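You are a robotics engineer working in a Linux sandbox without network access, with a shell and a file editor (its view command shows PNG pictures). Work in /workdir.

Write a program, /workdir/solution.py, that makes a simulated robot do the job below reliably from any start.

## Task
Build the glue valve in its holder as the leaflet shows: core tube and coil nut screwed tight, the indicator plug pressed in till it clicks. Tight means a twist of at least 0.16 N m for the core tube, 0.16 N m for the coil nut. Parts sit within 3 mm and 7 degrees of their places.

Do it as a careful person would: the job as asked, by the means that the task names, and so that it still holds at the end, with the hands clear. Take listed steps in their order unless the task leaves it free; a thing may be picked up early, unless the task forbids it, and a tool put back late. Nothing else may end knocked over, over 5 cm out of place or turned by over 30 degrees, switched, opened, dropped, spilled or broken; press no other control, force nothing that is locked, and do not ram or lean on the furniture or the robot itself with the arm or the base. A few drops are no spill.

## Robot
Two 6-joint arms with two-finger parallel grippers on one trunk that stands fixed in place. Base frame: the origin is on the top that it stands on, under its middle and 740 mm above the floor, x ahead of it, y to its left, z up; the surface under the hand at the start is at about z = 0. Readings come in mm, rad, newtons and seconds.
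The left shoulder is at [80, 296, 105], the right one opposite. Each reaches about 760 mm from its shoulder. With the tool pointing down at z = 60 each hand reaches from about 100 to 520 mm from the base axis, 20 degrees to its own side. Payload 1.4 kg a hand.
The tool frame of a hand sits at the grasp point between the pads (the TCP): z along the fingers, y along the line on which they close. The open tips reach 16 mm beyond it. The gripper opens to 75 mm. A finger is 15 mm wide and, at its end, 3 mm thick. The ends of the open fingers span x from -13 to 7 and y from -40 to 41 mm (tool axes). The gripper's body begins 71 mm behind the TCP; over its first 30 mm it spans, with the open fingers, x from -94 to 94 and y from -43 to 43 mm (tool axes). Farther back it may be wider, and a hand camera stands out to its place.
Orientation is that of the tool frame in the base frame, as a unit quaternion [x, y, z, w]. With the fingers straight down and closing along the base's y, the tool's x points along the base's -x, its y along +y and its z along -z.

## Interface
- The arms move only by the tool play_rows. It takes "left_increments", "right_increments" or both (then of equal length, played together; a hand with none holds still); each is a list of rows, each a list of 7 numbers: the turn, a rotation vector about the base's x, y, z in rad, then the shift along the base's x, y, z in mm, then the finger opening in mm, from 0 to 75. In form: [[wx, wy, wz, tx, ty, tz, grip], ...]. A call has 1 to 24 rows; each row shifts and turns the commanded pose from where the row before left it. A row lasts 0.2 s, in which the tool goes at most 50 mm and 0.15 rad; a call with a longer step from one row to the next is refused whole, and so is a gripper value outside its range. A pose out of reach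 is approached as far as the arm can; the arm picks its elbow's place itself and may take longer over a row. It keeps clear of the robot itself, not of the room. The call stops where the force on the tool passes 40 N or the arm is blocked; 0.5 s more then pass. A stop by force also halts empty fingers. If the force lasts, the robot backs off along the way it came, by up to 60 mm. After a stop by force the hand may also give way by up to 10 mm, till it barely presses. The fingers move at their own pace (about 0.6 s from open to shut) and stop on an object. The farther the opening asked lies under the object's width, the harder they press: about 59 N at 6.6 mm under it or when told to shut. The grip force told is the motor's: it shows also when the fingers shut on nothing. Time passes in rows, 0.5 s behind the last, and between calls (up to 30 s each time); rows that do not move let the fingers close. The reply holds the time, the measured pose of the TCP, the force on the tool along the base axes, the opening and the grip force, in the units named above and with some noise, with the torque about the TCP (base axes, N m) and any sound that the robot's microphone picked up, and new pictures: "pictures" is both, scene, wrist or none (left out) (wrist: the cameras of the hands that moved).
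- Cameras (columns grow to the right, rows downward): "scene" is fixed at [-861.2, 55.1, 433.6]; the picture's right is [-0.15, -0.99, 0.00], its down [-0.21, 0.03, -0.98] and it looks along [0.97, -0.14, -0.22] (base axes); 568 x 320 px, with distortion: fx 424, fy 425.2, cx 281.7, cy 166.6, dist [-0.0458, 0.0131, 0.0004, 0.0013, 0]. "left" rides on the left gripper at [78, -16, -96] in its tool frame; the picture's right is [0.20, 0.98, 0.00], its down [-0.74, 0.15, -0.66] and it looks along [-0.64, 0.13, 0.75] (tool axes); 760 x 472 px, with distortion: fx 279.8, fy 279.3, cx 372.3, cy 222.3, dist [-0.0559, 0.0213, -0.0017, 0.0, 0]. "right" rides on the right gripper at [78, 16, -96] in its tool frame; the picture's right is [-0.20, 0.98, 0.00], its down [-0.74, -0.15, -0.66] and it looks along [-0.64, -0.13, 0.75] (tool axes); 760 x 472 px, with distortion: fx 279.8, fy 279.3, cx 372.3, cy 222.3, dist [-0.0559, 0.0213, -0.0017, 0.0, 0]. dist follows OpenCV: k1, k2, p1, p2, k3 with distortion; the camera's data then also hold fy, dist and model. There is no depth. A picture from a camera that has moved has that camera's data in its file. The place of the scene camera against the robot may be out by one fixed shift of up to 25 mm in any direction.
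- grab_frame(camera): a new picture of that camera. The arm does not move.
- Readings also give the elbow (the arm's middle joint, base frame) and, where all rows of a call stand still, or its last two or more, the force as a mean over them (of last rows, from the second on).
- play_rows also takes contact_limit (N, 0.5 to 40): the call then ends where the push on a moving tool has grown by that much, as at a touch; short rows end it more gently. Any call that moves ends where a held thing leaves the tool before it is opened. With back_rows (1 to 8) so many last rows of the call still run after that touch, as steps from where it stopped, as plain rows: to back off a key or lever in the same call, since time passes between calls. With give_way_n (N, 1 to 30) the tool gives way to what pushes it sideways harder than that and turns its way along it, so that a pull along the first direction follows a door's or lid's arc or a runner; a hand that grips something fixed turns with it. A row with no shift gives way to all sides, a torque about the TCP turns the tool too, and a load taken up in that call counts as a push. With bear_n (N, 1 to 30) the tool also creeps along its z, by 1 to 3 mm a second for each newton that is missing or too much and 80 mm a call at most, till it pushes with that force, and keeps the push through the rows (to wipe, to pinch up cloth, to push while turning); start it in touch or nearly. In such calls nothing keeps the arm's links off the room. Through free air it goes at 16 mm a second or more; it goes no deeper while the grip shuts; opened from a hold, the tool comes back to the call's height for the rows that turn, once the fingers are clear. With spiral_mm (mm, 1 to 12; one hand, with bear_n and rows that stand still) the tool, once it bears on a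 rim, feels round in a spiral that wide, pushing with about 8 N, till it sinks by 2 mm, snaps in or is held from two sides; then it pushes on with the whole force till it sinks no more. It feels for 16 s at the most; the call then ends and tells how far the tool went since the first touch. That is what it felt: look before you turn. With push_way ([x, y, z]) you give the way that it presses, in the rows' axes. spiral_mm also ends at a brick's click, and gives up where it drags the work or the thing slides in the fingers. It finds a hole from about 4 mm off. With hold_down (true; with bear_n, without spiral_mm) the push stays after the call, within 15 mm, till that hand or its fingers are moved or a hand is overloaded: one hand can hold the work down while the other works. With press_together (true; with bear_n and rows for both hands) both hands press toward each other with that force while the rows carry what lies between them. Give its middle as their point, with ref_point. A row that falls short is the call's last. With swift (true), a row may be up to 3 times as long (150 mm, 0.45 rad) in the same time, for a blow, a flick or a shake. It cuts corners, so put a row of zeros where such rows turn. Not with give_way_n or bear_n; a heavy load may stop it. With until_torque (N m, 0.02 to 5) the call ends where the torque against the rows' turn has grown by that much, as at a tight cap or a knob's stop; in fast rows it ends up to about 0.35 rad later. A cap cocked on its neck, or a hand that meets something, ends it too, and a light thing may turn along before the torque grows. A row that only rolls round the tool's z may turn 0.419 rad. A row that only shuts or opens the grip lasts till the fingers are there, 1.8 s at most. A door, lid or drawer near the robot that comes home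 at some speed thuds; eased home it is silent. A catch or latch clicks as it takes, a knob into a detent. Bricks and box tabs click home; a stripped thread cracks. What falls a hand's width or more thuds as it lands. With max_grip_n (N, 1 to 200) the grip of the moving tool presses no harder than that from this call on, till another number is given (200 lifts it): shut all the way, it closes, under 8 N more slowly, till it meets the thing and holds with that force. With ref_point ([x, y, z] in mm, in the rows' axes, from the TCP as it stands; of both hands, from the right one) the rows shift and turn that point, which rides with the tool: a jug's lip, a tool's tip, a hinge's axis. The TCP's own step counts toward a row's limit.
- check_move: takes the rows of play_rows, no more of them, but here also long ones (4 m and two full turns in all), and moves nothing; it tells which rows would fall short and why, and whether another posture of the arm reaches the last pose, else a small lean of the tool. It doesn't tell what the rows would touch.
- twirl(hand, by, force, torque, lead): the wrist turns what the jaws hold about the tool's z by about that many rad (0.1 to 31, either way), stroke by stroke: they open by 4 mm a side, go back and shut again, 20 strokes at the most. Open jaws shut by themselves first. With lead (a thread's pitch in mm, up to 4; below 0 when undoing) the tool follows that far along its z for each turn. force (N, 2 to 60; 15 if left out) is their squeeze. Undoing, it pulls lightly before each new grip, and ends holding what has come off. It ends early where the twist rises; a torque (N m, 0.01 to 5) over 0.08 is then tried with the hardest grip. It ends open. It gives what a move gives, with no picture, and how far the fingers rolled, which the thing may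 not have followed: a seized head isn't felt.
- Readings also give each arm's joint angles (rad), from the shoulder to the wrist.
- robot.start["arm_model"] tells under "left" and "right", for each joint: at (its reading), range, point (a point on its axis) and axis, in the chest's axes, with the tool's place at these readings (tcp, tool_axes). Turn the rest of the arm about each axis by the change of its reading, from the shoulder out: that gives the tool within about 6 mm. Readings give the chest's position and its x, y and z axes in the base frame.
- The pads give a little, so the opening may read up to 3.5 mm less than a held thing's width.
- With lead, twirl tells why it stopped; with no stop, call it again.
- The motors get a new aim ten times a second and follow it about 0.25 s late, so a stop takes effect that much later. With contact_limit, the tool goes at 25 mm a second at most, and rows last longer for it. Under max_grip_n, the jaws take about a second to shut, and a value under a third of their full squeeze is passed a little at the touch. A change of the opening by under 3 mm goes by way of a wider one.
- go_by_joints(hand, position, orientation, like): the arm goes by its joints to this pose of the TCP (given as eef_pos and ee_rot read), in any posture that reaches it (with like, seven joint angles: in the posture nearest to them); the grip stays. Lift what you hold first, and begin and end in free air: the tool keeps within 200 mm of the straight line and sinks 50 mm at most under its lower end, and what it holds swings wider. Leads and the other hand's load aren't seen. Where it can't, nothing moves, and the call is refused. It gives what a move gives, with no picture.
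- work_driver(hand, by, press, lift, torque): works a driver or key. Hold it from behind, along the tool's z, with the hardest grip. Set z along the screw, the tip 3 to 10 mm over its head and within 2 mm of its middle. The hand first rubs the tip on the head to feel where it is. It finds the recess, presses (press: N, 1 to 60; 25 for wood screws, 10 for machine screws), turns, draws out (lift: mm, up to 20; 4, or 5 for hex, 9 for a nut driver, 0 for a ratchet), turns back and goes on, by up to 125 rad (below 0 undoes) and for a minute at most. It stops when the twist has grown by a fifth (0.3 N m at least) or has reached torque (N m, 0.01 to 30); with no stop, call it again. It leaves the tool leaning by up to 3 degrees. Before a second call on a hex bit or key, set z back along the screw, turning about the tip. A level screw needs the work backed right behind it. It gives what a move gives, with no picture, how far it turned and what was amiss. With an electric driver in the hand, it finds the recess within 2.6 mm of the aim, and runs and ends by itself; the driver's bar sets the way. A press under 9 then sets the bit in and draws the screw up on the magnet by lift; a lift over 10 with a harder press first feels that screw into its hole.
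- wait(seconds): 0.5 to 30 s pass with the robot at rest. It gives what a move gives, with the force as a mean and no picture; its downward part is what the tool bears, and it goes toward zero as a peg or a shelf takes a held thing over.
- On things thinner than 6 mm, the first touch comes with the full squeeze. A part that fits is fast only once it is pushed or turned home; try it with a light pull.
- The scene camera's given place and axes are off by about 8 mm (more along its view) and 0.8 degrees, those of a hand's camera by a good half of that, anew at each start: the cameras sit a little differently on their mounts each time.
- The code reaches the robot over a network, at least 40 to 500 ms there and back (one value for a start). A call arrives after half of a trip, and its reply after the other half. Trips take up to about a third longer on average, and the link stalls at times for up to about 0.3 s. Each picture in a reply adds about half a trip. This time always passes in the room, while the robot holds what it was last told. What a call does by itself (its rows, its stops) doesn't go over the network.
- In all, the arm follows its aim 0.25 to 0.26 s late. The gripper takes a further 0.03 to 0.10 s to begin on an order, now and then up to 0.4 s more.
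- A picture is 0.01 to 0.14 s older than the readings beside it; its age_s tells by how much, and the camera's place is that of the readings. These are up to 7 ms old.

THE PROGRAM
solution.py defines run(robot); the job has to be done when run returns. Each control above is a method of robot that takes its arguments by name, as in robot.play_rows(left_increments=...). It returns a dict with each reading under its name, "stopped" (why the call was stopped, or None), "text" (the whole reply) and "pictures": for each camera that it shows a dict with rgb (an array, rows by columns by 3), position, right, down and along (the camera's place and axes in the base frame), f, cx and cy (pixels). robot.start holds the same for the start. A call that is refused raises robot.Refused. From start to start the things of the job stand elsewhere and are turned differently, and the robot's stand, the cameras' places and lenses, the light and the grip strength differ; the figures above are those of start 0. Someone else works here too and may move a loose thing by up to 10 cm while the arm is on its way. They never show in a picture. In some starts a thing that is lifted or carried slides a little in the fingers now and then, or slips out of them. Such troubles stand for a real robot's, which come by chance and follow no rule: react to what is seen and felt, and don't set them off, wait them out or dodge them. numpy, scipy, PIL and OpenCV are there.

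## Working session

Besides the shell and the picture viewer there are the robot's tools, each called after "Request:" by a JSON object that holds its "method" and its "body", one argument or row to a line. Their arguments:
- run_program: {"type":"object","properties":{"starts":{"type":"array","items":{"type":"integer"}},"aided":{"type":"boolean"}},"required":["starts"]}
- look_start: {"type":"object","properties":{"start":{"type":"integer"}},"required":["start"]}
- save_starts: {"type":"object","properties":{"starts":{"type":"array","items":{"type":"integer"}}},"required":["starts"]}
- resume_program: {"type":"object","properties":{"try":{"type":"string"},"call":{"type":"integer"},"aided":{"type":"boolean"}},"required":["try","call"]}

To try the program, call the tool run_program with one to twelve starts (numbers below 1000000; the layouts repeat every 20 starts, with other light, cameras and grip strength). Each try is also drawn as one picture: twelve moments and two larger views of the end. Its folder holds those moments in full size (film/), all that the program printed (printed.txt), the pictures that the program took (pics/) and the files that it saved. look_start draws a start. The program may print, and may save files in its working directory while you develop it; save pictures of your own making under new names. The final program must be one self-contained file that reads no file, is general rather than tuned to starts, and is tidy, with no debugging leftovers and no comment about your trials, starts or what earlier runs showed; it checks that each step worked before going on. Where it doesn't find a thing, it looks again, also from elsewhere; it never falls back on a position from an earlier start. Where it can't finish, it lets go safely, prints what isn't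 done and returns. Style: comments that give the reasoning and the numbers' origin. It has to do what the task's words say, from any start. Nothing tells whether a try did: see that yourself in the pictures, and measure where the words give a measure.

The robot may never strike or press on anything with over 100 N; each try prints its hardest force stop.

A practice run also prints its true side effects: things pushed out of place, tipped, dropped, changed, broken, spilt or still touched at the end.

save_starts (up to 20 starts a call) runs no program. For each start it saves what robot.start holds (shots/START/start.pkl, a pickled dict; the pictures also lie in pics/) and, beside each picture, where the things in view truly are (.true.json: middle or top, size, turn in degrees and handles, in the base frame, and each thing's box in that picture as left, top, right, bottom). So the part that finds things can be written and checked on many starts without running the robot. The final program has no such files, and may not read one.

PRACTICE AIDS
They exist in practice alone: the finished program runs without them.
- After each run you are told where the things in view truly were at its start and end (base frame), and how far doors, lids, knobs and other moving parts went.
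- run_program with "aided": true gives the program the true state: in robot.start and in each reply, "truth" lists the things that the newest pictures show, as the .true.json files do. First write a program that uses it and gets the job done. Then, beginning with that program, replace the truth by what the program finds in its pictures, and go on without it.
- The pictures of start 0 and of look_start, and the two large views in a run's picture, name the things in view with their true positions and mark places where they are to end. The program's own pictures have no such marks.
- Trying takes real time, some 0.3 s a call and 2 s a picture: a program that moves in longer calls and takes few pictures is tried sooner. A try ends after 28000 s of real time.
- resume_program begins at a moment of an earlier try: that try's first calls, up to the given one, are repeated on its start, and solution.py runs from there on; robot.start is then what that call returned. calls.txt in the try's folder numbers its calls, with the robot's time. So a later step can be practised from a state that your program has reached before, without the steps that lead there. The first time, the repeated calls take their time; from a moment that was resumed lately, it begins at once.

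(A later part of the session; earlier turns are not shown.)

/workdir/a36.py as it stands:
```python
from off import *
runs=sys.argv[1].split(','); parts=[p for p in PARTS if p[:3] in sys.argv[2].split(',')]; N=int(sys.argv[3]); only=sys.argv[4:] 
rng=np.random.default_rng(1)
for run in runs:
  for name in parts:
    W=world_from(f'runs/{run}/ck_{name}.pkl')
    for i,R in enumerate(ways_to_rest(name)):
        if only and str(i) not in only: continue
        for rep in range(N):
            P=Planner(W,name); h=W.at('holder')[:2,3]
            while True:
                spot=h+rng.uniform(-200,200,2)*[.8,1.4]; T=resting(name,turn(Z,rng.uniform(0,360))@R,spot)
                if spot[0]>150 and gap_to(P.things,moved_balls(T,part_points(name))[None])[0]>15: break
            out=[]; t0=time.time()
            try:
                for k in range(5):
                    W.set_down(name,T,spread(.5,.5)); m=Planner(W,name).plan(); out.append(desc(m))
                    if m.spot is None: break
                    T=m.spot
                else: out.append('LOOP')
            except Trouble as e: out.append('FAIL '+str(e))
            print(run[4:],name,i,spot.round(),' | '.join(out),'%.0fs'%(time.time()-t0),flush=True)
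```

```bash
cd /workdir && cat src/l_handle.py src/n_task.py
```

```text
# ---------------------------------------------------------------- taking and leaving parts

class Hands(Rig):
    """Looking, taking and putting down."""

    @staticmethod
    def stance(arm, inward, reach, height, pitch):
        """A posture with the tool in the arm's own plane; `inward` and `pitch` in degrees."""
        swivel = turn(Z, -inward * np.sign(arm.links.base[1]))
        return arm.angles(pose((*arm.links.base[:2], height)) @ swivel @ pose(reach * X) @ turn(Y, 180 - pitch))

    def choose_home(self, arm):
        """Where an idle arm waits: swung outward, as far as the wall allows."""
        homes = np.array([self.stance(arm, -outward, 180, 160, 3) for outward in range(0, 61, 10)])
        arm.home = homes[np.cumprod(self.room(arm, homes[1:])[:, 0] > 30).sum()]

    def park(self, arm):
        if norm(arm.q - arm.home) > .1:
            self.travel(arm, arm.home)

    def make_way(self, arm):
        """Park the other arm; if this one bars its way, this one first."""
        try:
            self.park(self.world.other(arm))
        except Trouble:
            self.park(arm)
            self.park(self.world.other(arm))

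    def raised(self, arm, q, mm):
        """A posture with the tool higher by leaning the shoulder back, and no other joint moved."""
        return q - np.multiply.outer(mm, [0, 1, 0, 0, 0, 0]) / -arm.links.jacobian(q)[2, 1]

    def sink(self, arm, mm):
        """Lower (or raise) the tool with the shoulder alone: the other joints stick, so it does not stray."""
        self.follow(arm, self.raised(arm, arm.q, -np.linspace(0, mm, int(abs(mm)) + 2)[1:]))

    def above(self, arm, T, mm):
        """A tool pose higher up: straight, or on the shoulder's arc where the wrist is at its end."""
        straight = pose(mm * Z) @ T
        return straight if arm.links.slack(arm.angles(straight)) > 2 else arm.tool(self.raised(arm, arm.angles(T), mm))

    def lift(self, arm, mm):
        """Go up; a held part that is in the valve comes out of it all the way."""
        held = self.held_by(arm)
        if held and at_valve(self.world, held):
            mm = max(mm, depth_of(self.world, held) - STEPS[held].clear + 3)
        self.line(arm, self.above(arm, arm.T, mm), 4)

    def overhead(self, arm, T):
        """A posture over a tool pose, with the hand and its load clear of any loose part."""
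        q = arm.angles(self.above(arm, T, 30))
        return self.raised(arm, q, max(0, 76 - self.room(arm, q[None])[0, 1]))

    def viewpoint(self, arm, points, distances, across=None, steep=False):
        """A free posture from which the camera shows these points: across a direction, or steeply from above."""
        target, eye = points.mean(0), self.world.belief.value[arm.name, 'camera'][:3, 3]
        sights = (turn(Z, range(0, 360, 15))[:, None] @ turn(Y, range(110, 180, 12))).reshape(-1, 1, 1, 4, 4)
        # The target stands 22 degrees off the tool's axis: in the picture, and clear of the fingers.
        tools = turn(Z, range(0, 360, 20)) @ turn(Y, 22) @ pose(-eye)
        poses = pose(target) @ sights @ pose(np.outer(distances, -Z))[:, None] @ tools
        q = arm.angles(poses.reshape(-1, 4, 4))
        q = q[(arm.links.slack(q) > 5) & (q[:, 2] > 25 * DEG)]
        eyes = arm.tool(q)[:, :3] @ np.r_[eye, 1]
        merit = 8 * steep * unit(target - eyes)[:, 2] ** 2 - norm(eyes - target) / 150 - norm(q[:, 4:]) ** 2 / 10
        if across is not None:
            askew = np.cross(unit(target - eyes), unit(across))
            merit += 2 * norm(askew) + abs(askew[:, 2])
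        other = self.world.other(arm)
        hiding, found = self.world.placed() + [(hand_model(round(other.opening)), other.T)], []
        order = np.argsort(-merit)
        for some in np.array_split(order, len(order) // 100 + 1) if len(order) else ():
            for k in some[(self.room(arm, q[some]) > [35, 76]).all(1)][:30]:
                sight = points - eyes[k]
                found.append((merit[k] + 4 * np.mean(first_hit(hiding, eyes[k], unit(sight)) > norm(sight) - 1), k))
            if len(found) > 100:
                break
        return q[max(found)[1]] if found else None

    def lookout(self, points, across=None, steep=False):
        """A picture of some points by the nearer hand that is free and can see them, or None."""
        for arm in sorted(self.world.arms.values(), key=lambda arm: norm(arm.links.base - points.mean(0))):
            with contextlib.suppress(Trouble):
                self.make_way(arm)
                view = self.viewpoint(arm, points, (190, 240, 310), across, steep)
                if view is not None:
                    self.fingers(arm, 75)
                    self.travel(arm, view)
                    return self.look(arm)

    def find(self, name, near, within, shots, looks=16):
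        """Look for a thing, from ever new places, till two pictures agree on it."""
        world, shots, checks = self.world, list(shots), 0
        spots = near + np.mgrid[-1:1:11j, -1:1:11j].T.reshape(-1, 2) * within
        spots = np.insert(spots[(norm(spots - near) <= within) & (spots[:, 0] > 100)], 2, 10, 1)
        spots = spots[gap_to(world.placed(but=MODELS.keys() - {'leaflet'}), np.insert(spots, 3, 0, 1)[:, None]) > 20]
        order = norm(spots[:, :2] - near) / within
        for _ in range(looks):
            finder = Finder(world, name, shots, near, within)
            sighting = finder.best()
            if sighting and sighting.views > 1 and (sighting.usual or checks):
                return finder.accept(sighting)
            if sighting and (checks := checks + 1) % 3:
                points = apply(sighting.T, part_points(name)[:, :3])
                shot = self.lookout(points, points.mean(0) - shots[-1].eye)
            else:
                # Next is the spot that pictures have shown least, the nearer ones first.
                seen = sum((label_at(finder.paints[shot], shot.pixels(spots[None]))[0] != HIDDEN)
                           * (250 / norm(spots - shot.eye)) ** 2 for shot in shots)
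                k = (seen + order).argmin()
                order[k] += 2
                shot = self.lookout(spots[k] + 25 * np.array([X, -X, Y, -Y]))
            shots += [shot] * bool(shot)
        raise NotFound('the %s is not to be found' % name)

    def expect(self, arm, name, least=.35):
        """Look whether a part, and any other loose thing in view, is where it should be."""
        world, shot = self.world, self.look(arm)
        fit = shot.seen.get(name)
        missing = [other for other in LOOSE if other != name and other in world.carrier and world.is_gone(shot, other)]
        for other in missing:
            world.lose(other)
        if missing or fit and (fit.quality < least or fit.surprise > 5):       # no fit: a known thing hides it
            raise Trouble('the %s is not seen where it was' % (missing + [name])[0])

    def reach(self, arm, goal, look):
        """Bring the open fingers down to the pose goal(), with a look() at each stage."""
        self.travel(arm, self.overhead(arm, goal()))
        look(.35)
        self.line(arm, self.above(arm, goal(), 30))
        self.settle(arm, self.above(arm, goal(), 30), PAD, 2.5, 3, 6)
        self.line(arm, self.above(arm, goal(), 14), 5)
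        look(.3)
        self.settle(arm, self.above(arm, goal(), 14), PAD, 1.2, 1.5, 4)
        self.line(arm, pose(2 * Z) @ goal(), 4)
        self.settle(arm, goal(), PAD, .7, 1.5, .7)
        look(.22)
        self.settle(arm, goal(), PAD, .7, 1.5, .7)

    def seize(self, name, move):
        """Shut the fingers on a part. The pads give, so the opening reads up to 3.5 mm under its width."""
        world, arm, grasp = self.world, move.arm, move.grasp
        self.make_way(arm)
        self.fingers(arm, grasp.width + 12)
        middle = carry(-world.at(name)[:3, :3] @ middle_of(name)[0])
        world.belief.loosen(name, middle @ spread((2, 2, 0), (0, 0, 6.1)) @ middle.T)     # it may have been nudged
        self.reach(arm, lambda: world.at(name) @ grasp.tool, lambda least: self.expect(arm, name, least))
        self.fingers(arm, 0, STEPS[name].squeeze)
        if not -4 < arm.opening - grasp.width < 2:
            raise Trouble('the fingers closed to %.0f mm on the %s' % (arm.opening, name))
        world.grasped(name, arm)
        self.look(arm)

    def take(self, name, move):
        self.seize(name, move)
        self.lift(move.arm, 30)
        self.expect(move.arm, name, .3)

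    def let_go(self, arm, name):
        """Open the fingers a little and lift them clear."""
        self.play(arm, [arm.q])
        self.world.attach(name, None)
        self.fingers(arm, arm.opening + 9)
        self.lift(arm, 24)

    def put_down(self, name, arm, spot):
        """Aimed 1 mm into the bench, the part touches it before it is let go."""
        world = self.world
        goal = lambda height: pose(height * Z) @ spot @ inv(world.belief.value[name])
        self.make_way(arm)
        self.travel(arm, self.overhead(arm, goal(0)))
        self.line(arm, goal(12))
        self.look(arm)
        self.settle(arm, goal(8), PAD, 3, 1, 4)
        self.line(arm, goal(-1), 3)
        self.look(arm)
        self.let_go(arm, name)
        world.belief.loosen(name, spread((2, 2, 1), 2))
        self.look(arm)


# ---------------------------------------------------------------- the job

class Job(Builder):
    """The whole job, and what to do when a step fails."""

    def survey(self):
        """Look round with both hands; find the holder, which also tells the arms' errors, and then the rest."""
        world = self.world
        for arm in world.arms.values():
            arm.home = self.stance(arm, 0, 180, 160, 3)
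            self.park(arm)
        for arm in world.arms.values():
            pictures = []
            for inward, far in (0, 0), (30, 0), (60, 0), (60, 1), (30, 1), (0, 1):
                self.travel(arm, self.stance(arm, inward, *((250, 235, 22) if far else (190, 165, 3))))
                pictures.append(self.picture(arm))
                world.shots.append(Shot(pictures[-1], arm))
            world.learn_camera(arm, pictures)
            self.park(arm)
        self.find('holder', np.array([350, 0]), 450, world.shots)
        world.set_down('leaflet', find_leaflet(world), spread(1, 1))
        for name in LOOSE:
            world.lost[name] = world.at('holder') @ pose(-100 * Y)
            sighting = (finder := Finder(world, name, world.shots, world.at('holder')[:2, 3], 450)).best()
            if sighting and sighting.views > 1 and sighting.usual:
                finder.accept(sighting)
        for arm in world.arms.values():
            self.choose_home(arm)
        for name in list(world.lost):
            with contextlib.suppress(Trouble):
                in_rack = name in IN_RACK and 'rack' in world.carrier
                self.find(name, world.at('rack' if in_rack else 'holder')[:2, 3], 150 if in_rack else 450, world.shots)
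        world.map_clutter()

    def catch_up(self, name):
        """Find again whatever has been moved or has fallen, first within 150 mm of where it was.

        The part in work may have landed in the valve. Other things can wait till their turn.
        """
        world = self.world
        if name in IN_RACK and not at_valve(world, name):
            world.lose('rack')
        for thing in filter(world.lost.__contains__, LOOSE):
            with contextlib.suppress(Trouble):
                if not (thing == name and at_valve(world, name) and self.inspect(name)):
                    self.find(thing, world.lost[thing][:2, 3], 150, self.recent, 10)
        if name in world.lost:
            self.find(name, world.at('holder')[:2, 3], 450, self.recent, 24)

    def bring(self, name, failed):
        """Take a part and put it into the valve, or down where it can be taken better."""
        if name == 'plug':                          # the nut may have taken the coil along
            self.sight_socket()
        move = Planner(self.world, name).plan(failed)
        failed.append(move)
        self.snapped = False
        self.take(name, move)
        if move.spot is not None:
            self.put_down(name, move.arm, move.spot)
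            failed.clear()
            return
        self.insert(name, move.arm)
        if name == 'plug':
            self.press(name, move.arm)
        self.let_go(move.arm, name)
        self.world.lose(name)
        if not self.inspect(name, self.look(move.arm)):
            raise Trouble('the %s did not stay in the valve' % name)

    def recover(self):
        """Bring the hands up and empty after a trouble, with a held part left on the bench."""
        for arm in sorted(self.world.arms.values(), key=lambda arm: arm.T[2, 3]):
            if self.held_by(arm) == 'plug' and self.snapped:
                self.fixed.add('plug')
                self.let_go(arm, 'plug')
            held = self.held_by(arm)
            if not held and arm.grip < 5:
                self.fingers(arm, arm.opening + 12)
            gap, height = self.room(arm, arm.q[None])[0]
            if height < (130 if held or gap < 15 else 60):      # above the valve, or else above any loose part
                with contextlib.suppress(Trouble):
                    self.lift(arm, 25)
            held = self.held_by(arm)
            if held:
                self.look(arm)
                self.put_down(held, arm, Planner(self.world, held).spot_for(arm))

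    def assemble(self, name):
        """Work on a part till it sits in the valve, and tight if it has a thread."""
        world, step, failed, trouble, searches = self.world, STEPS[name], [], None, 0
        for _ in range(12):
            for built in PARTS[:PARTS.index(name)]:     # the valve has play in its holder
                world.belief.loosen(built, spread(.15, .15))
            try:
                if trouble or name in world.lost:
                    self.recover()
                    world.lose(name)
                    self.catch_up(name)
                    trouble = None
                if name in THREADED and (name in self.fixed or self.is_in(name)):
                    if name == 'nut' and name not in self.fixed:
                        self.straighten()
                    self.screw(name, *THREADED[name])
                    if self.depth(name) > step.seat - 2.5:
                        return
                    raise Trouble('it is tight before it is down')
                if name in self.fixed or name != 'plug' and self.is_in(name):
                    return
                self.bring(name, failed)
            except self.setbacks as error:
                print(trouble := '%s: %s' % (name, error))
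                if (searches := searches + isinstance(error, NotFound)) == 3:
                    break
        raise Trouble('the %s is not in place' % name)

    def check(self):
        """Look at the finished valve from two sides."""
        world, outer, seen = self.world, ('body', 'coil', 'nut', 'plug'), set()
        for name in outer:
            world.belief.loosen(name, spread(1, 2))
        points = np.vstack([apply(world.at(name), part_points(name)[::4, :3]) for name in outer])
        for across in world.at('holder')[:3, :2].T:
            shot = self.lookout(points, across)
            seen |= {name for name, fit in shot.seen.items() if fit.quality > .3} if shot else set()
        amiss = [name for name in outer if name not in seen or not self.is_in(name, STEPS[name].seat - 2.5, 7)]
        print('Not seen in place at the end: %s.' % ', '.join(amiss) if amiss else 'The valve is built.')


def run(robot):
    job, to_do = Job(robot), list(PARTS)
    try:
        job.survey()
        while to_do:
            job.assemble(to_do[0])
            to_do.pop(0)
        job.check()
    except job.setbacks as trouble:
        print('Not done: %s (%s)' % (', '.join(to_do), trouble))
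    with contextlib.suppress(*job.setbacks):
        job.recover()
        for arm in job.world.arms.values():
            job.make_way(arm)
```

```bash
cd /workdir && cat src/m_build.py src/e_links.py
```

```text
# ---------------------------------------------------------------- putting parts into the valve

# Where a part is tried in turn (mm): a miss is mostly the picture's, and under a millimetre.
OFFSETS = [0 * X, 0 * X, .8 * X, -.8 * X, .8 * Y, -.8 * Y, *1.1 * np.array([X + Y, -X - Y, X - Y, Y - X])]
SURE = .6, 1.5      # mm: the doubt that the fits' play allows sideways, and that tells "in" from "on the rim"
SPECK = np.mgrid[-3:4, -3:4, 0:1].T.reshape(-1, 3)      # points of a level square, 6 mm wide
TIGHT = .16         # N m, as the task says
# Height of the pads and width of the knurled ring, and the twist to aim for. The nut's twist goes
# through the tube: were it the greater, the tube would turn on and take the coil along.
THREADED = {'tube': (10.5, 30, .45), 'nut': (11, 26.2, .25)}


class Builder(Hands):
    """Leading parts in, screwing, pressing, and seeing how they sit."""

    def __init__(self, robot):
        super().__init__(robot)
        self.fixed = set()          # parts that are on their thread or have clicked: pulling them would lift the valve

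    def depth(self, name):
        return depth_of(self.world, name)

    def yaw(self, name):
        return heading(self.world.at(name)[:, 0]) - heading(place_of(self.world, name, 0)[:, 0])

    def is_in(self, name, depth=None, degrees=12):
        """Whether a part stands in the valve deep enough, upright and turned as the leaflet shows."""
        T, step = self.world.at(name), STEPS[name]
        turned = min(abs((self.yaw(name) - yaw + 180) % 360 - 180) for yaw in step.yaws) if step.yaws else 0
        return (norm((T - place_of(self.world, name, 0))[:2, 3]) < 3 and self.depth(name) > (depth or step.enough)
                and angle_between(T[:3, 2], Z) < 6 + 6 * (name == 'spring') and turned < degrees)

    def goal(self, name, depth, yaw):
        """The tool's pose that has the held part at this depth."""
        return place_of(self.world, name, depth, yaw) @ inv(self.world.belief.value[name])

    def doubt(self, name):
        """How well it is known (mm) where a part's nose is against its mate: sideways, and in depth."""
        (T, G), (mate, H) = self.world.frame(name), self.world.frame(STEPS[name].mate)
        nose = apply(T, STEPS[name].nose * Z)
        x, y, z = self.world.belief.cov((carry(nose - T[:3, 3]) @ G - carry(nose - mate[:3, 3]) @ H)[:3]).diagonal()
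        return np.sqrt([x + y, z])

    def witnesses(self, arm, name):
        """The arms whose cameras see a held part and its mate; the free one goes to look from the side."""
        world, step, other = self.world, STEPS[name], self.world.other(arm)
        points = np.vstack([apply(world.at(thing), part_points(thing)[:, :3]) for thing in (name, step.mate)])
        points = points[norm(points - apply(world.at(step.mate), step.mouth)) < 45]
        view = self.viewpoint(other, points, (200, 240, 290, 340), points.mean(0) - arm.camera_frame()[0][:3, 3])
        with contextlib.suppress(Trouble):
            if view is not None:
                self.travel(other, view)
                self.look(other)
                return [arm, other]
        return [arm]

    def hover(self, arm, name, place, eyes, ease=1):
        """Hold the part so that 3 mm of the shoulder's swing alone bring the tool to place()."""
        nose = apply(self.world.belief.value[name], STEPS[name].nose * Z)
        over = lambda: arm.tool(self.raised(arm, arm.angles(place()), 3.))
        if arm.T[2, 3] - over()[2, 3] > 9:
            self.settle(arm, pose((arm.T[2, 3] - place()[2, 3]) * Z) @ place(), nose, 1, 1.5, 3)
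            self.line(arm, pose(3 * Z) @ over(), 4)
        for _ in range(3):
            self.realign(arm)
            self.settle(arm, over(), nose, .35 * ease, 1.2, 1.2)
            for eye in eyes:
                self.look(eye)
            if self.settle(arm, over(), nose, .5 * ease, 1.5, 1.5, tries=0):
                break

    def offer(self, arm, name, place, eyes):
        """Line a part up and lower it. Aimed 8 mm deep, it presses on a rim with a few newtons."""
        self.hover(arm, name, place, eyes)
        if self.doubt(name)[1] > SURE[1]:
            raise Trouble('the %s has slid in the fingers, and no picture tells how far' % name)
        self.sink(arm, (arm.T - place())[2, 3] + 8)

    def stir(self, arm, place):
        """On its needle the spring flops up to 3 mm aside, and the tube may land on it. Led round twice
        in a circle that wide, it drags the spring to the end of its play and then slips over it."""
        share = np.linspace(0, 1, 25)
        circle = turn(Z, 900 * share)[:, :3, 0] * np.minimum(3, 24 * np.minimum(share, 1 - share))[:, None]
        self.follow(arm, arm.angles(pose(circle - 7 * Z) @ place))

    def offer_corner(self, arm, attempt, eyes):
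        """The body fits its pocket to about 0.3 mm and a degree, which is closer than a picture tells.

        Tilted by 5 degrees both ways it dips one corner in by 3 mm. It is slid against the two walls
        there and turned to and fro till it drops. The corners away from the inlet come first.
        """
        def tilted(corner, depth, slide):
            T = place_of(self.world, 'body', depth) @ pose(slide * corner) @ turn(np.cross(Z, corner), 5)
            return T @ inv(self.world.belief.value['body'])

        slack = lambda corner: min(arm.links.slack(arm.angles(tilted(corner, -6, -2))), 4)
        corners = sorted((-X - Y, -X + Y, X - Y, X + Y), key=slack, reverse=True)
        corner = corners[attempt % max(sum(slack(corner) > 1 for corner in corners), 1)]
        self.line(arm, tilted(corner, -7, -2), 4)
        self.hover(arm, 'body', lambda: tilted(corner, -3, -2), eyes, 2)
        dip = self.raised(arm, arm.q, -np.linspace(0, -1 - self.depth('body'), 5)[1:])
        slide = arm.angles(np.array([tilted(corner, -1 + k / 6, k - 2) for k in range(1, 7)]))
        press = self.raised(arm, slide[-1], -np.arange(1., 9))
        sweep = press[-1] + np.outer(3.5 * np.sin(np.arange(1, 21) * np.pi / 10), [0, 0, 0, 0, 0, DEG])
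        self.follow(arm, np.vstack([dip, slide, press, sweep]))

    def insert(self, name, arm):
        """Carry the held part over the valve and lead it in."""
        world, step = self.world, STEPS[name]
        yaw = Planner(world, name, spent=2.5).best_yaw(arm)
        if yaw is None:
            raise Trouble('the %s does not sit in the fingers as planned' % name)
        self.travel(arm, arm.angles(self.above(arm, self.goal(name, step.clear, yaw), 6)))
        world.may_have_turned(name, 3)
        self.expect(arm, name, .3)
        eyes = [arm]
        for gate, past in step.gates:
            for k, aside in enumerate(OFFSETS):
                if len(eyes) == 1 and (k == 1 or not k and (self.doubt(name) > SURE).any()):
                    eyes = self.witnesses(arm, name)
                if name == 'body':
                    self.offer_corner(arm, k, eyes)
                else:
                    self.offer(arm, name, lambda: pose(aside) @ self.goal(name, gate, yaw), eyes)
                if gate < 0 and self.depth(name) < past:
                    self.stir(arm, self.goal(name, gate, yaw))
                self.look(arm)
                # A nozzle that is held low stops on the fingertips at once; its shank is in, so it is let go.
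                if self.depth(name) > past or name == 'nozzle' and k > 2:
                    break
                self.sink(arm, gate - (7 if name == 'body' else 4) - self.depth(name))
            else:
                raise Trouble('the %s does not go in' % name)
        if self.depth(name) < step.lead - 1 or name == 'body':
            self.line(arm, self.goal(name, step.lead + 1, yaw), 3)
            self.look(arm)

    def press(self, name, arm):
        """Push with growing force till the snap is heard; from 16 N on the valve would tip in its holder.

        A plug that sits askew in the fingers does not snap. Let go, it rights itself in the socket.
        """
        for _ in range(3):
            for force in (4, 5, 7, 9, 11):
                if not self.snapped:
                    self.play(arm, [arm.aim] * 8, bear_n=force, push_way=[0, 0, -1])
            self.realign(arm)
            if self.snapped:
                return self.fixed.add(name)
            self.world.attach(name, None)
            self.fingers(arm, arm.opening + 8)
            self.fingers(arm, 0, STEPS[name].squeeze)
            self.world.grasped(name, arm)
            self.world.belief.loosen(name, self.world.slip(name))
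            self.look(arm)
        raise Trouble('it does not click')

    def sight_socket(self):
        """See anew how the coil is turned. Its socket is black on black, and shows to a degree only from above."""
        self.world.may_have_turned('coil', 4)
        self.lookout(apply(self.world.at('coil'), MODELS['coil'][-1].corners), steep=True)

    def straighten(self):
        """Turn the coil on its tube till it points as the leaflet shows, before the nut clamps it."""
        world, name = self.world, 'coil'
        self.sight_socket()
        for _ in range(3):
            if self.is_in(name, degrees=3):
                return
            planner = Planner(world, name)
            move = planner.cheapest(planner.where_it_is())
            self.seize(name, move)
            try:
                if not self.is_in(name):
                    self.line(move.arm, self.goal(name, self.depth(name), 180), 4)
                for _ in range(2):
                    self.settle(move.arm, self.goal(name, self.depth(name), 180), PAD, 1, 1, 1.5, tries=6)
                    self.look(move.arm)
            finally:
                self.let_go(move.arm, name)
            world.may_have_turned(name, 2)
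            self.look(move.arm)

    def shows_in_valve(self, name, shot, yaw):
        """Look for a part in all poses of its way in, and set it down in the one that fits best."""
        world, step, fits = self.world, STEPS[name], []
        mate, G = world.frame(step.mate)
        play, wobble = {'needle': (.4, 2), 'spring': (1, 3)}.get(name, (.4, 1))
        expect = lambda T: world.set_down(name, T, spread((play, play, 1.2), (wobble, wobble, 3)),
                                          carry(T[:3, 3] - mate[:3, 3]) @ G)
        deepest = 8 if name == 'nozzle' else step.seat          # from 13 mm on, the collar hides the nozzle
        poses = [place_of(world, name, depth, yaw) for depth in np.arange(deepest, max(deepest - 28, -3), -2.5)]
        if name == 'needle':        # left on the rim, it topples till its pin meets the bore's wall
            poses += [*place_of(world, name, -step.nose) @ turn(Z, range(0, 360, 12)) @ turn(Y, 28) @ pose(-17.5 * Z)]
        for T in poses:
            expect(T)
            fit = world.fit(shot, name)
            fits.append((fit.quality * (fit.count >= 20) - fit.surprise / 30, T, fit))
        merit, T, fit = max(fits, key=lambda one: one[0])
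        expect(T)
        if name == 'nozzle':
            merit *= np.mean(label_at(shot.paints, shot.pixels(apply(fit.T, SPECK + 32 * Z)[None])) == BRASS) > .6
        if merit > .3:
            world.absorb(shot, name, fit)
        return merit > .3

    def nozzle_is_down(self):
        """The empty bore is blue: log(blue / red) is 1.4 or more over the wood's. With brass in it, under 0.6."""
        bore = apply(self.world.at('body'), SPECK + 28 * Z)
        if not (shot := self.lookout(bore)):
            return False
        pixels = shot.pixels(apply(self.world.at('body'), SPECK + 31 * Z)[None])
        red, blue, _ = np.median(sample(tints(shot.rgb), pixels)[0], axis=0) - shot.arm.wood
        if blue - red < .9:
            self.world.set_down('nozzle', place_of(self.world, 'nozzle', STEPS['nozzle'].seat), spread(.5, 1))
        return blue - red < .9

    def inspect(self, name, shot=None):
        """Whether a part that left the hand is in the valve: by the picture at hand, else by new ones.

        The picture at hand is from above and tells the depth poorly, so it can only confirm.
        """
        last, place = self.world.lost[name], place_of(self.world, name, STEPS[name].lead)
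        points = apply(place, part_points(name)[:, :3])
        points, yaw = points[points[:, 2] >= np.median(points[:, 2])], heading(last[:, 0]) - heading(place[:, 0])
        for k in range(bool(not shot), 2 if name == 'nozzle' else 3):
            if k:
                shot = self.lookout(points, points.mean(0) - shot.eye if shot else X + Y)
            if shot and self.shows_in_valve(name, shot, yaw) and (k or self.is_in(name)):
                return True
            self.world.set_down(name, last, spread(1, 1))
            self.world.lose(name)
        return name == 'nozzle' and self.nozzle_is_down()

    def twist(self, arm, name, again=False):
        """The torque against a clockwise turn about a part's axis, with the joints' friction in it."""
        if again:
            self.play(arm, [arm.aim])
        lever = (arm.T[:3, 3] - self.world.at(name)[:3, 3]) / 1000
        return (self.reply[arm.name + '_moment'] + np.cross(lever, self.reply[arm.name + '_force']))[2]

    def stroke(self, arm, name, poses):
        """Turn the hand through these poses, and tell the twist after every third (18 degrees)."""
        for k in range(1, len(poses) - 2, 3):
            self.follow(arm, arm.angles(poses[k:k + 3]))
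            yield self.twist(arm, name)

    def screw(self, name, height, width, aim):
        """Turn a part down its thread, stroke by stroke, till it is tight.

        The joints' friction shows in the twist, so each reading is taken against those of the
        earlier strokes at the same angle, the first of them made with open fingers. They scatter by
        0.03 N m, so a high one is read three times. It is also tight if the pads slip above the limit.
        """
        world = self.world
        arm, tools = Planner(world, name).strokes(height, width)
        axis = inv(world.at('holder')) @ place_of(world, name, 0)
        poses = lambda up: world.at('holder') @ axis @ pose((up - self.depth(name)) * Z) @ tools
        tight = lambda: twists[-1] > aim or min(twists[-2:]) > 2 * TIGHT or min(twists[-5:]) > TIGHT + .02
        self.make_way(arm)
        self.fingers(arm, width + 16)
        self.reach(arm, lambda: poses(0)[0], lambda _: self.look(arm))
        free, twists = [list(self.stroke(arm, name, poses(-1)))], [0]
        while not tight():
            if len(twists) > 200:                   # ten turns; either thread has less than seven
                raise Trouble('it does not get tight')
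            self.follow(arm, arm.angles(poses(1)[::-1]))
            self.realign(arm)
            self.look(arm)
            self.settle(arm, poses(0)[0], PAD, .8, 1.5, 1.5)
            self.fingers(arm, 0, 45)
            if abs(arm.opening - width) > 4:
                raise Trouble('the fingers do not find it')
            self.fixed.add(name)
            readings = []
            for reading, usual in zip(self.stroke(arm, name, poses(-1)), np.median(free, axis=0)):
                readings.append(reading)
                if reading - usual > TIGHT:
                    reading = np.mean([reading] + [self.twist(arm, name, again=True) for _ in range(2)])
                twists.append(reading - usual)
                if tight():
                    break
            free.append(readings)
            self.play(arm, [arm.q])
            self.fingers(arm, width + 16)
            world.belief.value[name] = pose(-len(readings) / 20 * Z) @ world.at(name)      # about 1 mm a turn
            world.belief.loosen(name, spread((.1, .1, .5), .3))
        print('The %s is tight: %.2f N m.' % (name, max(twists[-5:])))
        self.lift(arm, 30)
        self.look(arm)


# ---------------------------------------------------------------- kinematics

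JOINTS = [0, 1, 3, 4, 5, 6]                 # of the seven readings, the third is no joint


class Links:
    """An arm as drawn: a swivel, three parallel hinges, a wrist swing and a roll.

    Its tool stands at Rz(q0) Ry(q1 + q2 + q3) Rx(q4) Rz(q5), and the last two axes meet, so
    both ways of the kinematics have a closed form. The methods take stacks of postures.
    """

    def __init__(self, model, chest):
        point, axis = np.array(model['point'])[JOINTS] + chest, np.array(model['axis'])[JOINTS]
        self.sense = np.where([1, 0, 0, 0, 1, 1], np.sign(axis[0, 2]), 1)   # one arm counts mirrored
        self.range = np.sort(self.posture(np.transpose(model['range'])), axis=0).T
        wrist = point[4] + axis[4] * (axis[4] @ (point[5] - point[4]))
        chain = np.array([*point[:4], wrist, np.array(model['tcp']) + chest])
        self.base = chain[0]
        frames = self.frames(self.posture(model['at']))[[0, 1, 2, 3, 5]]
        self.links = np.einsum('kji,kj->ki', frames, np.diff(chain, axis=0)) * [1, 0, 1]

    def posture(self, readings):
        return (np.array(readings)[..., JOINTS] - [0, 0, 0, 0, np.pi / 2, 0]) * self.sense

    @staticmethod
    def frames(q):
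        turns = rot(q[..., None] * [Z, Y, Y, Y, X, Z])
        return np.stack(list(itertools.accumulate(np.moveaxis(turns, -3, 0), np.matmul)), -3)

    def chain(self, q):
        """Tool pose; points on the six axes; the six axes."""
        R = self.frames(q)
        steps = (R[..., [0, 1, 2, 3, 5], :, :] @ self.links[..., None])[..., 0]
        points = self.base + np.cumsum(np.insert(steps, 0, 0, axis=-2), -2)
        axes = (R @ np.array([Z, Y, Y, Y, X, Z])[..., None])[..., 0]
        return pose(points[..., 5, :], R[..., 5, :, :]), points[..., [0, 1, 2, 3, 4, 4], :], axes

    def tool(self, q):
        return self.chain(q)[0]

    def jacobian(self, q):
        T, points, axes = self.chain(q)
        return np.vstack([np.cross(axes, T[:3, 3] - points).T, axes.T])

    def angles(self, T):
        """Joint angles (elbow up) for tool poses; NaN where the arm is too short."""
        wrist = T[..., :3, 3] - T[..., :3, :3] @ self.links[4] - self.base
        swivel = np.arctan2(wrist[..., 1], wrist[..., 0])
        M = rot(-swivel[..., None] * Z) @ T[..., :3, :3]
        pitch = np.arctan2(M[..., 0, 2], M[..., 2, 2]) % (2 * np.pi)
        # In the arm's plane, as complex numbers z + i x, a hinge multiplies by exp(i q).
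        post, upper, fore, palm = self.links[:4, 2] + 1j * self.links[:4, 0]
        span = wrist[..., 2] + 1j * norm(wrist[..., :2]) - post - palm * np.exp(1j * pitch)
        with np.errstate(invalid='ignore'):
            bend = np.arccos((abs(span) ** 2 - abs(upper) ** 2 - abs(fore) ** 2) / (2 * abs(upper * fore)))
        elbow = bend - np.angle(fore / upper)
        shoulder = np.angle(span * np.conj(upper + fore * np.exp(1j * elbow)))
        return np.stack([swivel, shoulder, elbow, pitch - shoulder - elbow,
                         -np.arcsin(M[..., 1, 2].clip(-1, 1)), np.arctan2(M[..., 1, 0], M[..., 1, 1])], -1)

    def slack(self, q):
        """Degrees to the nearest joint limit; negative where q is no solution."""
        room = np.minimum(q - self.range[:, 0], self.range[:, 1] - q).min(-1)
        return np.nan_to_num(room / DEG, nan=-90)

    def weight(self, q):
        """Torque of the arm's weight on each joint (N m), from rough masses of the links."""
        T, points, axes = self.chain(q)
        hand = T[..., :3, 3] + T[..., :3, :3] @ [-30, 0, -85]
        middles = np.stack([*np.moveaxis(points[..., 1:5, :] + points[..., 2:, :], -2, 0) / 2, hand], -2)
        beyond = np.triu(np.ones((6, 6)))[:, 1:] * [1.3, 1., .45, .4, .75]
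        lever = beyond @ middles - beyond.sum(1)[:, None] * points
        return (np.cross(lever, -9.81e-3 * Z) * axes).sum(-1)
```

```bash
cd /workdir && cat src/i_room.py src/h_find.py | head -300; time python3 a36.py 047_start65 noz,nut,plu 1 2
```

```text
# ---------------------------------------------------------------- room to move

def finger_balls():
    """Balls (x, y from the pad, z, radius) that fill a finger's wedge.

    Its edge on the camera's side is straight. The far one slants by 45 degrees, and flares at the
    root to the 94 mm that are given for the gripper's body.
    """
    balls = []
    for z in (14.5, 11, 7, 2, -4, -11, -20, -30, -41, -53):
        far = np.interp(-z, [-14, 8, 41, 53], [-2.7, -24, -60, -94])
        thick = np.interp(-z, [-16, 8, 58], [3.2, 6.2, 26])
        r = thick / 2
        balls += [(x, r, z, r) for x in np.linspace(7.3 - r, far + r, int(np.clip((7.3 - far) / thick + .5, 3, 5)))]
    return np.array(balls)


FINGER = finger_balls()
PALM = np.array([(x, y, -75, 14) for x in (-82, -44, -6) for y in (-45, -22, 0, 22, 45)]     # the rail
                + [(-44, 0, -112, 42), (-44, 0, -160, 42)]                                   # the motors
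                + [(30, 0, -105, 24), (78, 16, -98, 22), (78, -16, -98, 22)])                # either camera
HAND = np.vstack([FINGER, FINGER * [1, -1, 1, 1], PALM])
FINGERTIP = HAND[:, 2] > -25


def hand_balls(opening):
    """The hand's balls for an opening, or for a stack of them."""
    outward = np.outer(np.repeat([1, -1, 0], [len(FINGER), len(FINGER), len(PALM)]), [0, .5, 0, 0])
    return HAND + np.multiply.outer(opening, outward)


@functools.lru_cache
def part_points(name):
    """Points on a part's edges, as balls of no size."""
    eye = np.array([300, 200, 400.])
    points = np.vstack([solid.edges(side * eye, 7)[0] for solid in MODELS[name] for side in (1, -1)])
    points = points[np.unique(np.round(points / 5), axis=0, return_index=True)[1]]
    return np.c_[points, np.zeros(len(points))]


def moved_balls(T, balls):
    centres = balls[..., :3] @ np.swapaxes(T[..., :3, :3], -1, -2) + T[..., None, :3, 3]
    return np.concatenate([centres, np.broadcast_to(balls[..., 3:], centres.shape[:-1] + (1,))], -1)


def link_balls(arm, q):
    """Balls along the upper arm and the forearm (up to 80 mm thick), the wrist and the motor that juts from it."""
    _, joints, axes = arm.links.chain(q)
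    share = np.linspace(0, 1, 6)[:, None]
    links = [joints[..., k, None, :] * (1 - share) + joints[..., k + 1, None, :] * share for k in (1, 2)]
    centres = np.concatenate(links + [joints[..., 4:5, :] - [[0], [60]] * axes[..., 4:5, :]], -2)
    return np.concatenate([centres, np.full(centres.shape[:-1] + (1,), 45.)], -1)


def gap_to_arm(arm, q, balls):
    """From an arm in a posture, less 60 mm: at up to that distance the robot's own guard stops the arms."""
    hand = moved_balls(arm.tool(q), np.vstack([hand_balls(75)[::8], PALM[::2], PALM[-5:]]))
    theirs, radii = np.vstack([hand, link_balls(arm, q)]), balls[0, :, 3]
    mine = balls[:, (radii > 20) | (np.arange(len(radii)) % 4 == 0), None]      # of the small ones, some will do
    return (norm(mine[..., :3] - theirs[:, :3]) - mine[..., 3] - theirs[:, 3]).min((-1, -2)) - 60


def gap_to(placed, balls, far=40.):
    """Least distance, up to `far`, of each set of balls (n, m, 4) from (model, pose) pairs."""
    flat = balls.reshape(-1, 4)
    gap = np.full(len(flat), far)
    for model, T in placed:
        local, corners = apply(inv(T), flat[:, :3]), corners_of(model)
        outside = np.maximum(corners.min(0) - local, local - corners.max(0)).max(1)
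        near = np.flatnonzero(outside - flat[:, 3] < gap)
        for solid in model if len(near) else ():
            gap[near] = np.minimum(gap[near], solid.distance(local[near]) - flat[near, 3])
    return gap.reshape(balls.shape[:-1]).min(-1)


def height_of(balls):
    return (balls[..., 2] - balls[..., 3]).min(-1)


# ---------------------------------------------------------------- finding things

MAIN_PAINT = {'holder': RED, 'rack': BLACK, 'coil': BLACK, 'body': BLUE, 'nozzle': BRASS, 'nut': BRASS,
              'needle': GREY, 'spring': GREY, 'tube': GREY, 'plug': GREY}
IN_RACK = {'spring': 24, 'plug': 21}        # the height of the part's foot in one of the rack's four holes

# What a pixel (column: the paint seen) says for a thing that has a paint there (row). Steel
# mirrors the wood. The first row is for a margin round the thing, where it should have ended.
#                wood blue brass grey black red hidden
GAIN = {WOOD: [0, -1, -1, -1, -1, -1, -.1],
        BLUE: [-1, 1, -.5, .2, .3, -.5, 0],
        BRASS: [-.7, -.5, 1, -.3, 0, -.2, 0],
        GREY: [-.25, -.5, -.5, 1, 0, -.5, 0],
        BLACK: [-1, -.3, .2, .2, 1, -.3, 0],
        RED: [-.7, -.5, 0, 0, .2, 1, 0],
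        MIRROR: [0, -.5, 0, .7, 0, -.5, 0]}


def blobs(mask):
    """Middle and size (pixels) of each connected patch of a mask."""
    mask = cv2.morphologyEx(mask.astype(np.uint8), cv2.MORPH_OPEN, np.ones((2, 2)))
    stats, middles = cv2.connectedComponentsWithStats(cv2.morphologyEx(mask, cv2.MORPH_CLOSE, np.ones((5, 5))))[2:]
    return zip(middles[1:], stats[1:, cv2.CC_STAT_AREA])


def middle_of(name):
    """The middle of a thing's box, and the radius of the ball round it."""
    corners = corners_of(MODELS[name])
    return (corners.min(0) + corners.max(0)) / 2, norm(np.ptp(corners, axis=0)) / 2


def resting(name, R, spot=(0, 0)):
    """The pose in which a thing, turned by R, touches the bench with its middle over a spot."""
    return pose(np.r_[spot - apply(R, middle_of(name)[0])[:2], -apply(R, corners_of(MODELS[name]))[:, 2].min()]) @ R


def ways_to_rest(name):
    """How a thing can be turned when it rests on the bench: upright first, then lying with its x up."""
    upright, lying, over = turn(Y, (0, -90, 180))
    return {'holder': [upright], 'rack': [upright], 'needle': [lying], 'spring': [upright, lying],
            'tube': [upright, turn(Y, -99.5)],                  # on its collar's rim and its shoulder
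            'coil': [upright, lying, over, *turn(Y, 9) @ turn(X, (-90, 90))]       # rolled onto its socket
            }.get(name, [upright, lying, over] + [*turn(X, (-90, 90))] * (name not in ROUND))


@functools.lru_cache
def stances(name, lean=0):
    """The same as poses, at turns 20 degrees apart; with `lean`, the lying ones with an end propped up."""
    return [resting(name, spin @ turn(Y, lean) @ R) for R in ways_to_rest(name) if not lean or abs(R[2, 2]) < .5
            for spin in turn(Z, [0] if name in ROUND and abs(R[2, 2]) > .9 else range(0, 360, 20))]


Sighting = collections.namedtuple('Sighting', 'merit T shot views usual')     # views: in how many its edges fit


class Finder:
    """Looks for one thing in some pictures: first by its paints, then by its edges."""

    def __init__(self, world, name, shots, near, within):
        self.world, self.name, self.shots, self.near, self.within = world, name, shots, near, within
        self.middle, self.radius = middle_of(name)
        self.paints = {shot: world.unexplained(shot, name) for shot in shots}

    def match(self, shot, T, reach):
        """How well the thing's paints agree with a picture (up to 1), and its pose, best shifted by
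        up to `reach` sixteenths of its radius."""
        middle = apply(T, self.middle)
        step = self.radius * shot.K[0, 0] / max((middle - shot.eye) @ shot.T[:3, 2], 50) / 16
        grid = lambda n: shot.pixels(middle) + step * np.mgrid[-n:n + 1, -n:n + 1].T
        drawn = cast([(MODELS[self.name], T)], shot.eye, shot.rays(grid(19)).reshape(-1, 3))[1].reshape(39, 39)
        seen = label_at(self.paints[shot], grid(19 + reach))
        margin = cv2.dilate(drawn, np.ones((7, 7))).astype(bool) & ~cv2.dilate(drawn, np.ones((3, 3))).astype(bool)

        def mean(paint, mask):
            gain, shown = (cv2.matchTemplate(np.float32(values), np.float32(mask), cv2.TM_CCORR)
                           for values in (np.take(GAIN[paint], seen), seen != HIDDEN))
            return gain / np.maximum(shown, .6 * mask.sum() + .1)

        weights = np.sqrt(np.bincount(drawn[drawn > 0]))        # small patches, like the red inlet, tell the turn
        scores = sum(mean(paint, drawn == paint) * w / weights.sum() for paint, w in enumerate(weights) if w)
        scores += mean(WOOD, margin)
        best = np.unravel_index(scores.argmax(), scores.shape)
        return scores[best], pose(shot.at_height(grid(reach)[best], middle[2]) - middle) @ T

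    def guesses(self, shot):
        """For each patch of the thing's main paint and of about its size, the stances that match best."""
        leaflet = [(MODELS[name], self.world.at(name)) for name in self.world.carrier if name == 'leaflet']
        for centre, pixels in blobs(self.paints[shot] == MAIN_PAINT[self.name]):
            spot = shot.at_height(centre, 15)
            sight = spot - shot.eye
            size = np.sqrt(pixels) * (sight @ shot.T[:3, 2]) / shot.K[0, 0] / self.radius
            within = min(400 + 4 * self.radius, first_hit(leaflet, shot.eye, unit(sight)[None])[0])
            if norm(sight) < within and .25 < size < 2.2 and pixels > 20 and norm(spot[:2] - self.near) < self.within:
                for floor, lean in self.supports(spot):
                    matches = []
                    for T in stances(self.name, lean):
                        if self.name != 'holder' or T[:3, 1] @ spot > 0:        # its lettering faces the worker
                            middle = apply(T, self.middle)
                            shift = shot.at_height(centre, middle[2] + floor) - middle
                            matches.append(self.match(shot, pose(shift) @ T, 8))
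                    yield from sorted(matches, key=lambda match: -match[0] * self.usual(match[1]))[:3]

    def supports(self, spot):
        """Heights and leans at a spot: on the holder's plate a part is 8 mm higher; across its edge it leans."""
        yield 0, 0
        if self.name in PARTS:
            outside = (abs(apply(inv(self.world.at('holder')), spot)[:2]) - (62, 44)).max()
            if outside < 0:
                yield 8, 0
            if abs(outside) < 25 and self.name in ROUND:
                yield from ((0, 17), (0, -17))

    def seats(self):
        """Sightings of the spring or the plug in the rack's holes.

        The white leaflet may be right behind them, so clear edges are enough; those of an empty
        hole fit to 0.37 in the mean.
        """
        for x in (-66, -22, 22, 66) if self.name in IN_RACK and 'rack' in self.world.carrier else ():
            T = self.world.at('rack') @ pose((x, 0, IN_RACK[self.name]))
            points = apply(T, part_points(self.name)[:, :3])
            size = {shot: shot.shows(points, self.world.hiding(shot, but=[self.name])).mean()
                    / norm(shot.eye - T[:3, 3]) for shot in self.shots}
            largest = sorted(size, key=size.get, reverse=True)[:3]
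            shots = [shot for shot in largest if size[shot] >= size[largest[0]] / 2]
            edges, poses = map(np.array, zip(*(self.check(shot, T) for shot in shots)))
            if edges.mean() > .45 or edges.max() > .36 and self.scores(T).max() > .15:
                yield Sighting(edges.mean(), poses[edges.argmax()], shots[edges.argmax()], (edges > .36).sum(), True)

    def spots(self):
        """The likeliest poses on the bench, each with the picture that gave it."""
        guesses = [(score, T, shot) for shot in self.shots for score, T in self.guesses(shot) if score > .1]
        things, distinct = self.world.placed(but=[self.name, 'holder']), []
        for _, T, shot in sorted(guesses, key=lambda guess: -guess[0]):
            if len(distinct) < 20 and not any(self.alike(T, other) for other, _ in distinct):
                if gap_to(things, moved_balls(T, part_points(self.name))[None])[0] > -7:
                    distinct.append((T, shot))
        for T, shot in sorted(distinct, key=lambda guess: -self.scores(guess[0]).sum() * self.usual(guess[0]))[:6]:
            middle = pose(apply(T, self.middle))
            turned = [self.match(shot, middle @ spin @ inv(middle) @ T, 3) for spin in turn(Z, range(-15, 16, 5))]
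            yield max(turned, key=lambda match: match[0])[1], shot

    def scores(self, T):
        """The paints' agreement in each picture; those from afar count less."""
        return np.array([self.match(shot, T, 5)[0] * min(1, 350 / norm(shot.eye - T[:3, 3])) ** 2
                         for shot in self.shots])

    def alike(self, T, other):
        turned = angle_between(T[:3, 2], other[:3, 2]) if self.name in ROUND else norm(rotvec(T @ inv(other))) / DEG
        return turned < 25 and norm(apply(T, self.middle) - apply(other, self.middle)) < min(self.radius / 2, 15)

    def usual(self, T):
        """Of stances that look much alike, the one in which such a thing is laid out is the likelier."""
        as_laid_out = abs(T[2, 2] - ways_to_rest(self.name)[0][2, 2]) < .1 and T[2, 3] > IN_RACK.get(self.name, 0) - 5
        return 1.25 if as_laid_out else 1

    def check(self, shot, T):
        """Lay the model on the picture's edges. Gives their quality and the pose, at the same height."""
        cov = self.world.belief.cov(against((T, 0), shot.frame)) + self.world.looseness(self.name, T)
        fit = Fit(shot, MODELS[self.name], T, cov, self.world.hiding(shot, but=[self.name]))
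        was, found = apply(T, self.middle), apply(fit.T, self.middle)
        spin = turn(Z, rotvec(fit.T @ inv(T))[2] / DEG)
        level = pose(shot.at_height(shot.pixels(found), was[2])) @ spin @ pose(-was) @ T
        return fit.quality * min(1, fit.count / 30), level

    def on_bench(self):
        """Sightings on the bench. The edges of other things fit to 0.35 at most."""
        for T, shot in self.spots():
            quality, T = self.check(shot, T)
            paint = self.scores(T)
            others = [self.shots[k] for k in np.argsort(-paint)[:3] if paint[k] > .1 and self.shots[k] is not shot]
            edges = np.array([quality] + [self.check(other, T)[0] for other in others[:2]])
            if edges.max() > .36 and paint.max() > .15:
                merit = edges.mean() * paint.clip(-.1).sum() * self.usual(T)
                yield Sighting(merit, T, shot, (edges > .36).sum(), self.usual(T) > 1)

    def best(self):
        found = self.shots and (list(self.seats()) or list(self.on_bench()))
        return max(found, key=lambda sighting: sighting.merit, default=None)

    def accept(self, sighting):
        """Take a sighting into the filter, and refine it in all the pictures, the best first."""
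        T, first, world = sighting.T, sighting.shot, self.world
        aside = np.sqrt(world.belief.cov(against((T, 0), first.frame)).diagonal()[:2].max())
        world.set_down(self.name, T, world.looseness(self.name, T) + spread((aside, aside, 0), 0))
        rank = lambda shot: (shot is not first, shot.arm is not first.arm, norm(shot.eye - T[:3, 3]))
        world.review(sorted(self.shots, key=rank), [self.name])


def find_leaflet(world):
    """It stands behind the holder, facing the same way: a footprint with wood before and beside it."""
    cell, best = 5, []
    spots = np.mgrid[-450:451:cell, 0:451:cell].T
    shape = np.ones((22, 96), np.float32)           # 110 x 480 mm
    shape[6:, 6:-6] = -.5
    for yaw in range(-12, 13, 2):
        T = world.at('holder') @ turn(Z, yaw)
        wood = world.wood_at(apply(T, np.insert(spots, 2, 0, -1))[..., :2]).astype(np.float32)
        _, score, _, (u, v) = cv2.minMaxLoc(cv2.matchTemplate(wood, shape, cv2.TM_CCORR))
        best.append((score / abs(shape).sum(), T @ pose((*spots[v, u] + [47.5 * cell, 5.5 * cell + 96], 0))))
    return max(best, key=lambda found: found[0])[1]
start65 nozzle 2 [430. -21.] FAIL neither hand can bring the nozzle into the valve 7s
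start65 nut 2 [174. 172.] FAIL neither hand can bring the nut into the valve 5s
start65 plug 2 [ 311. -175.] FAIL neither hand can bring the plug into the valve 2s
real	0m18.686s
user	0m22.005s
sys	0m1.517s
```

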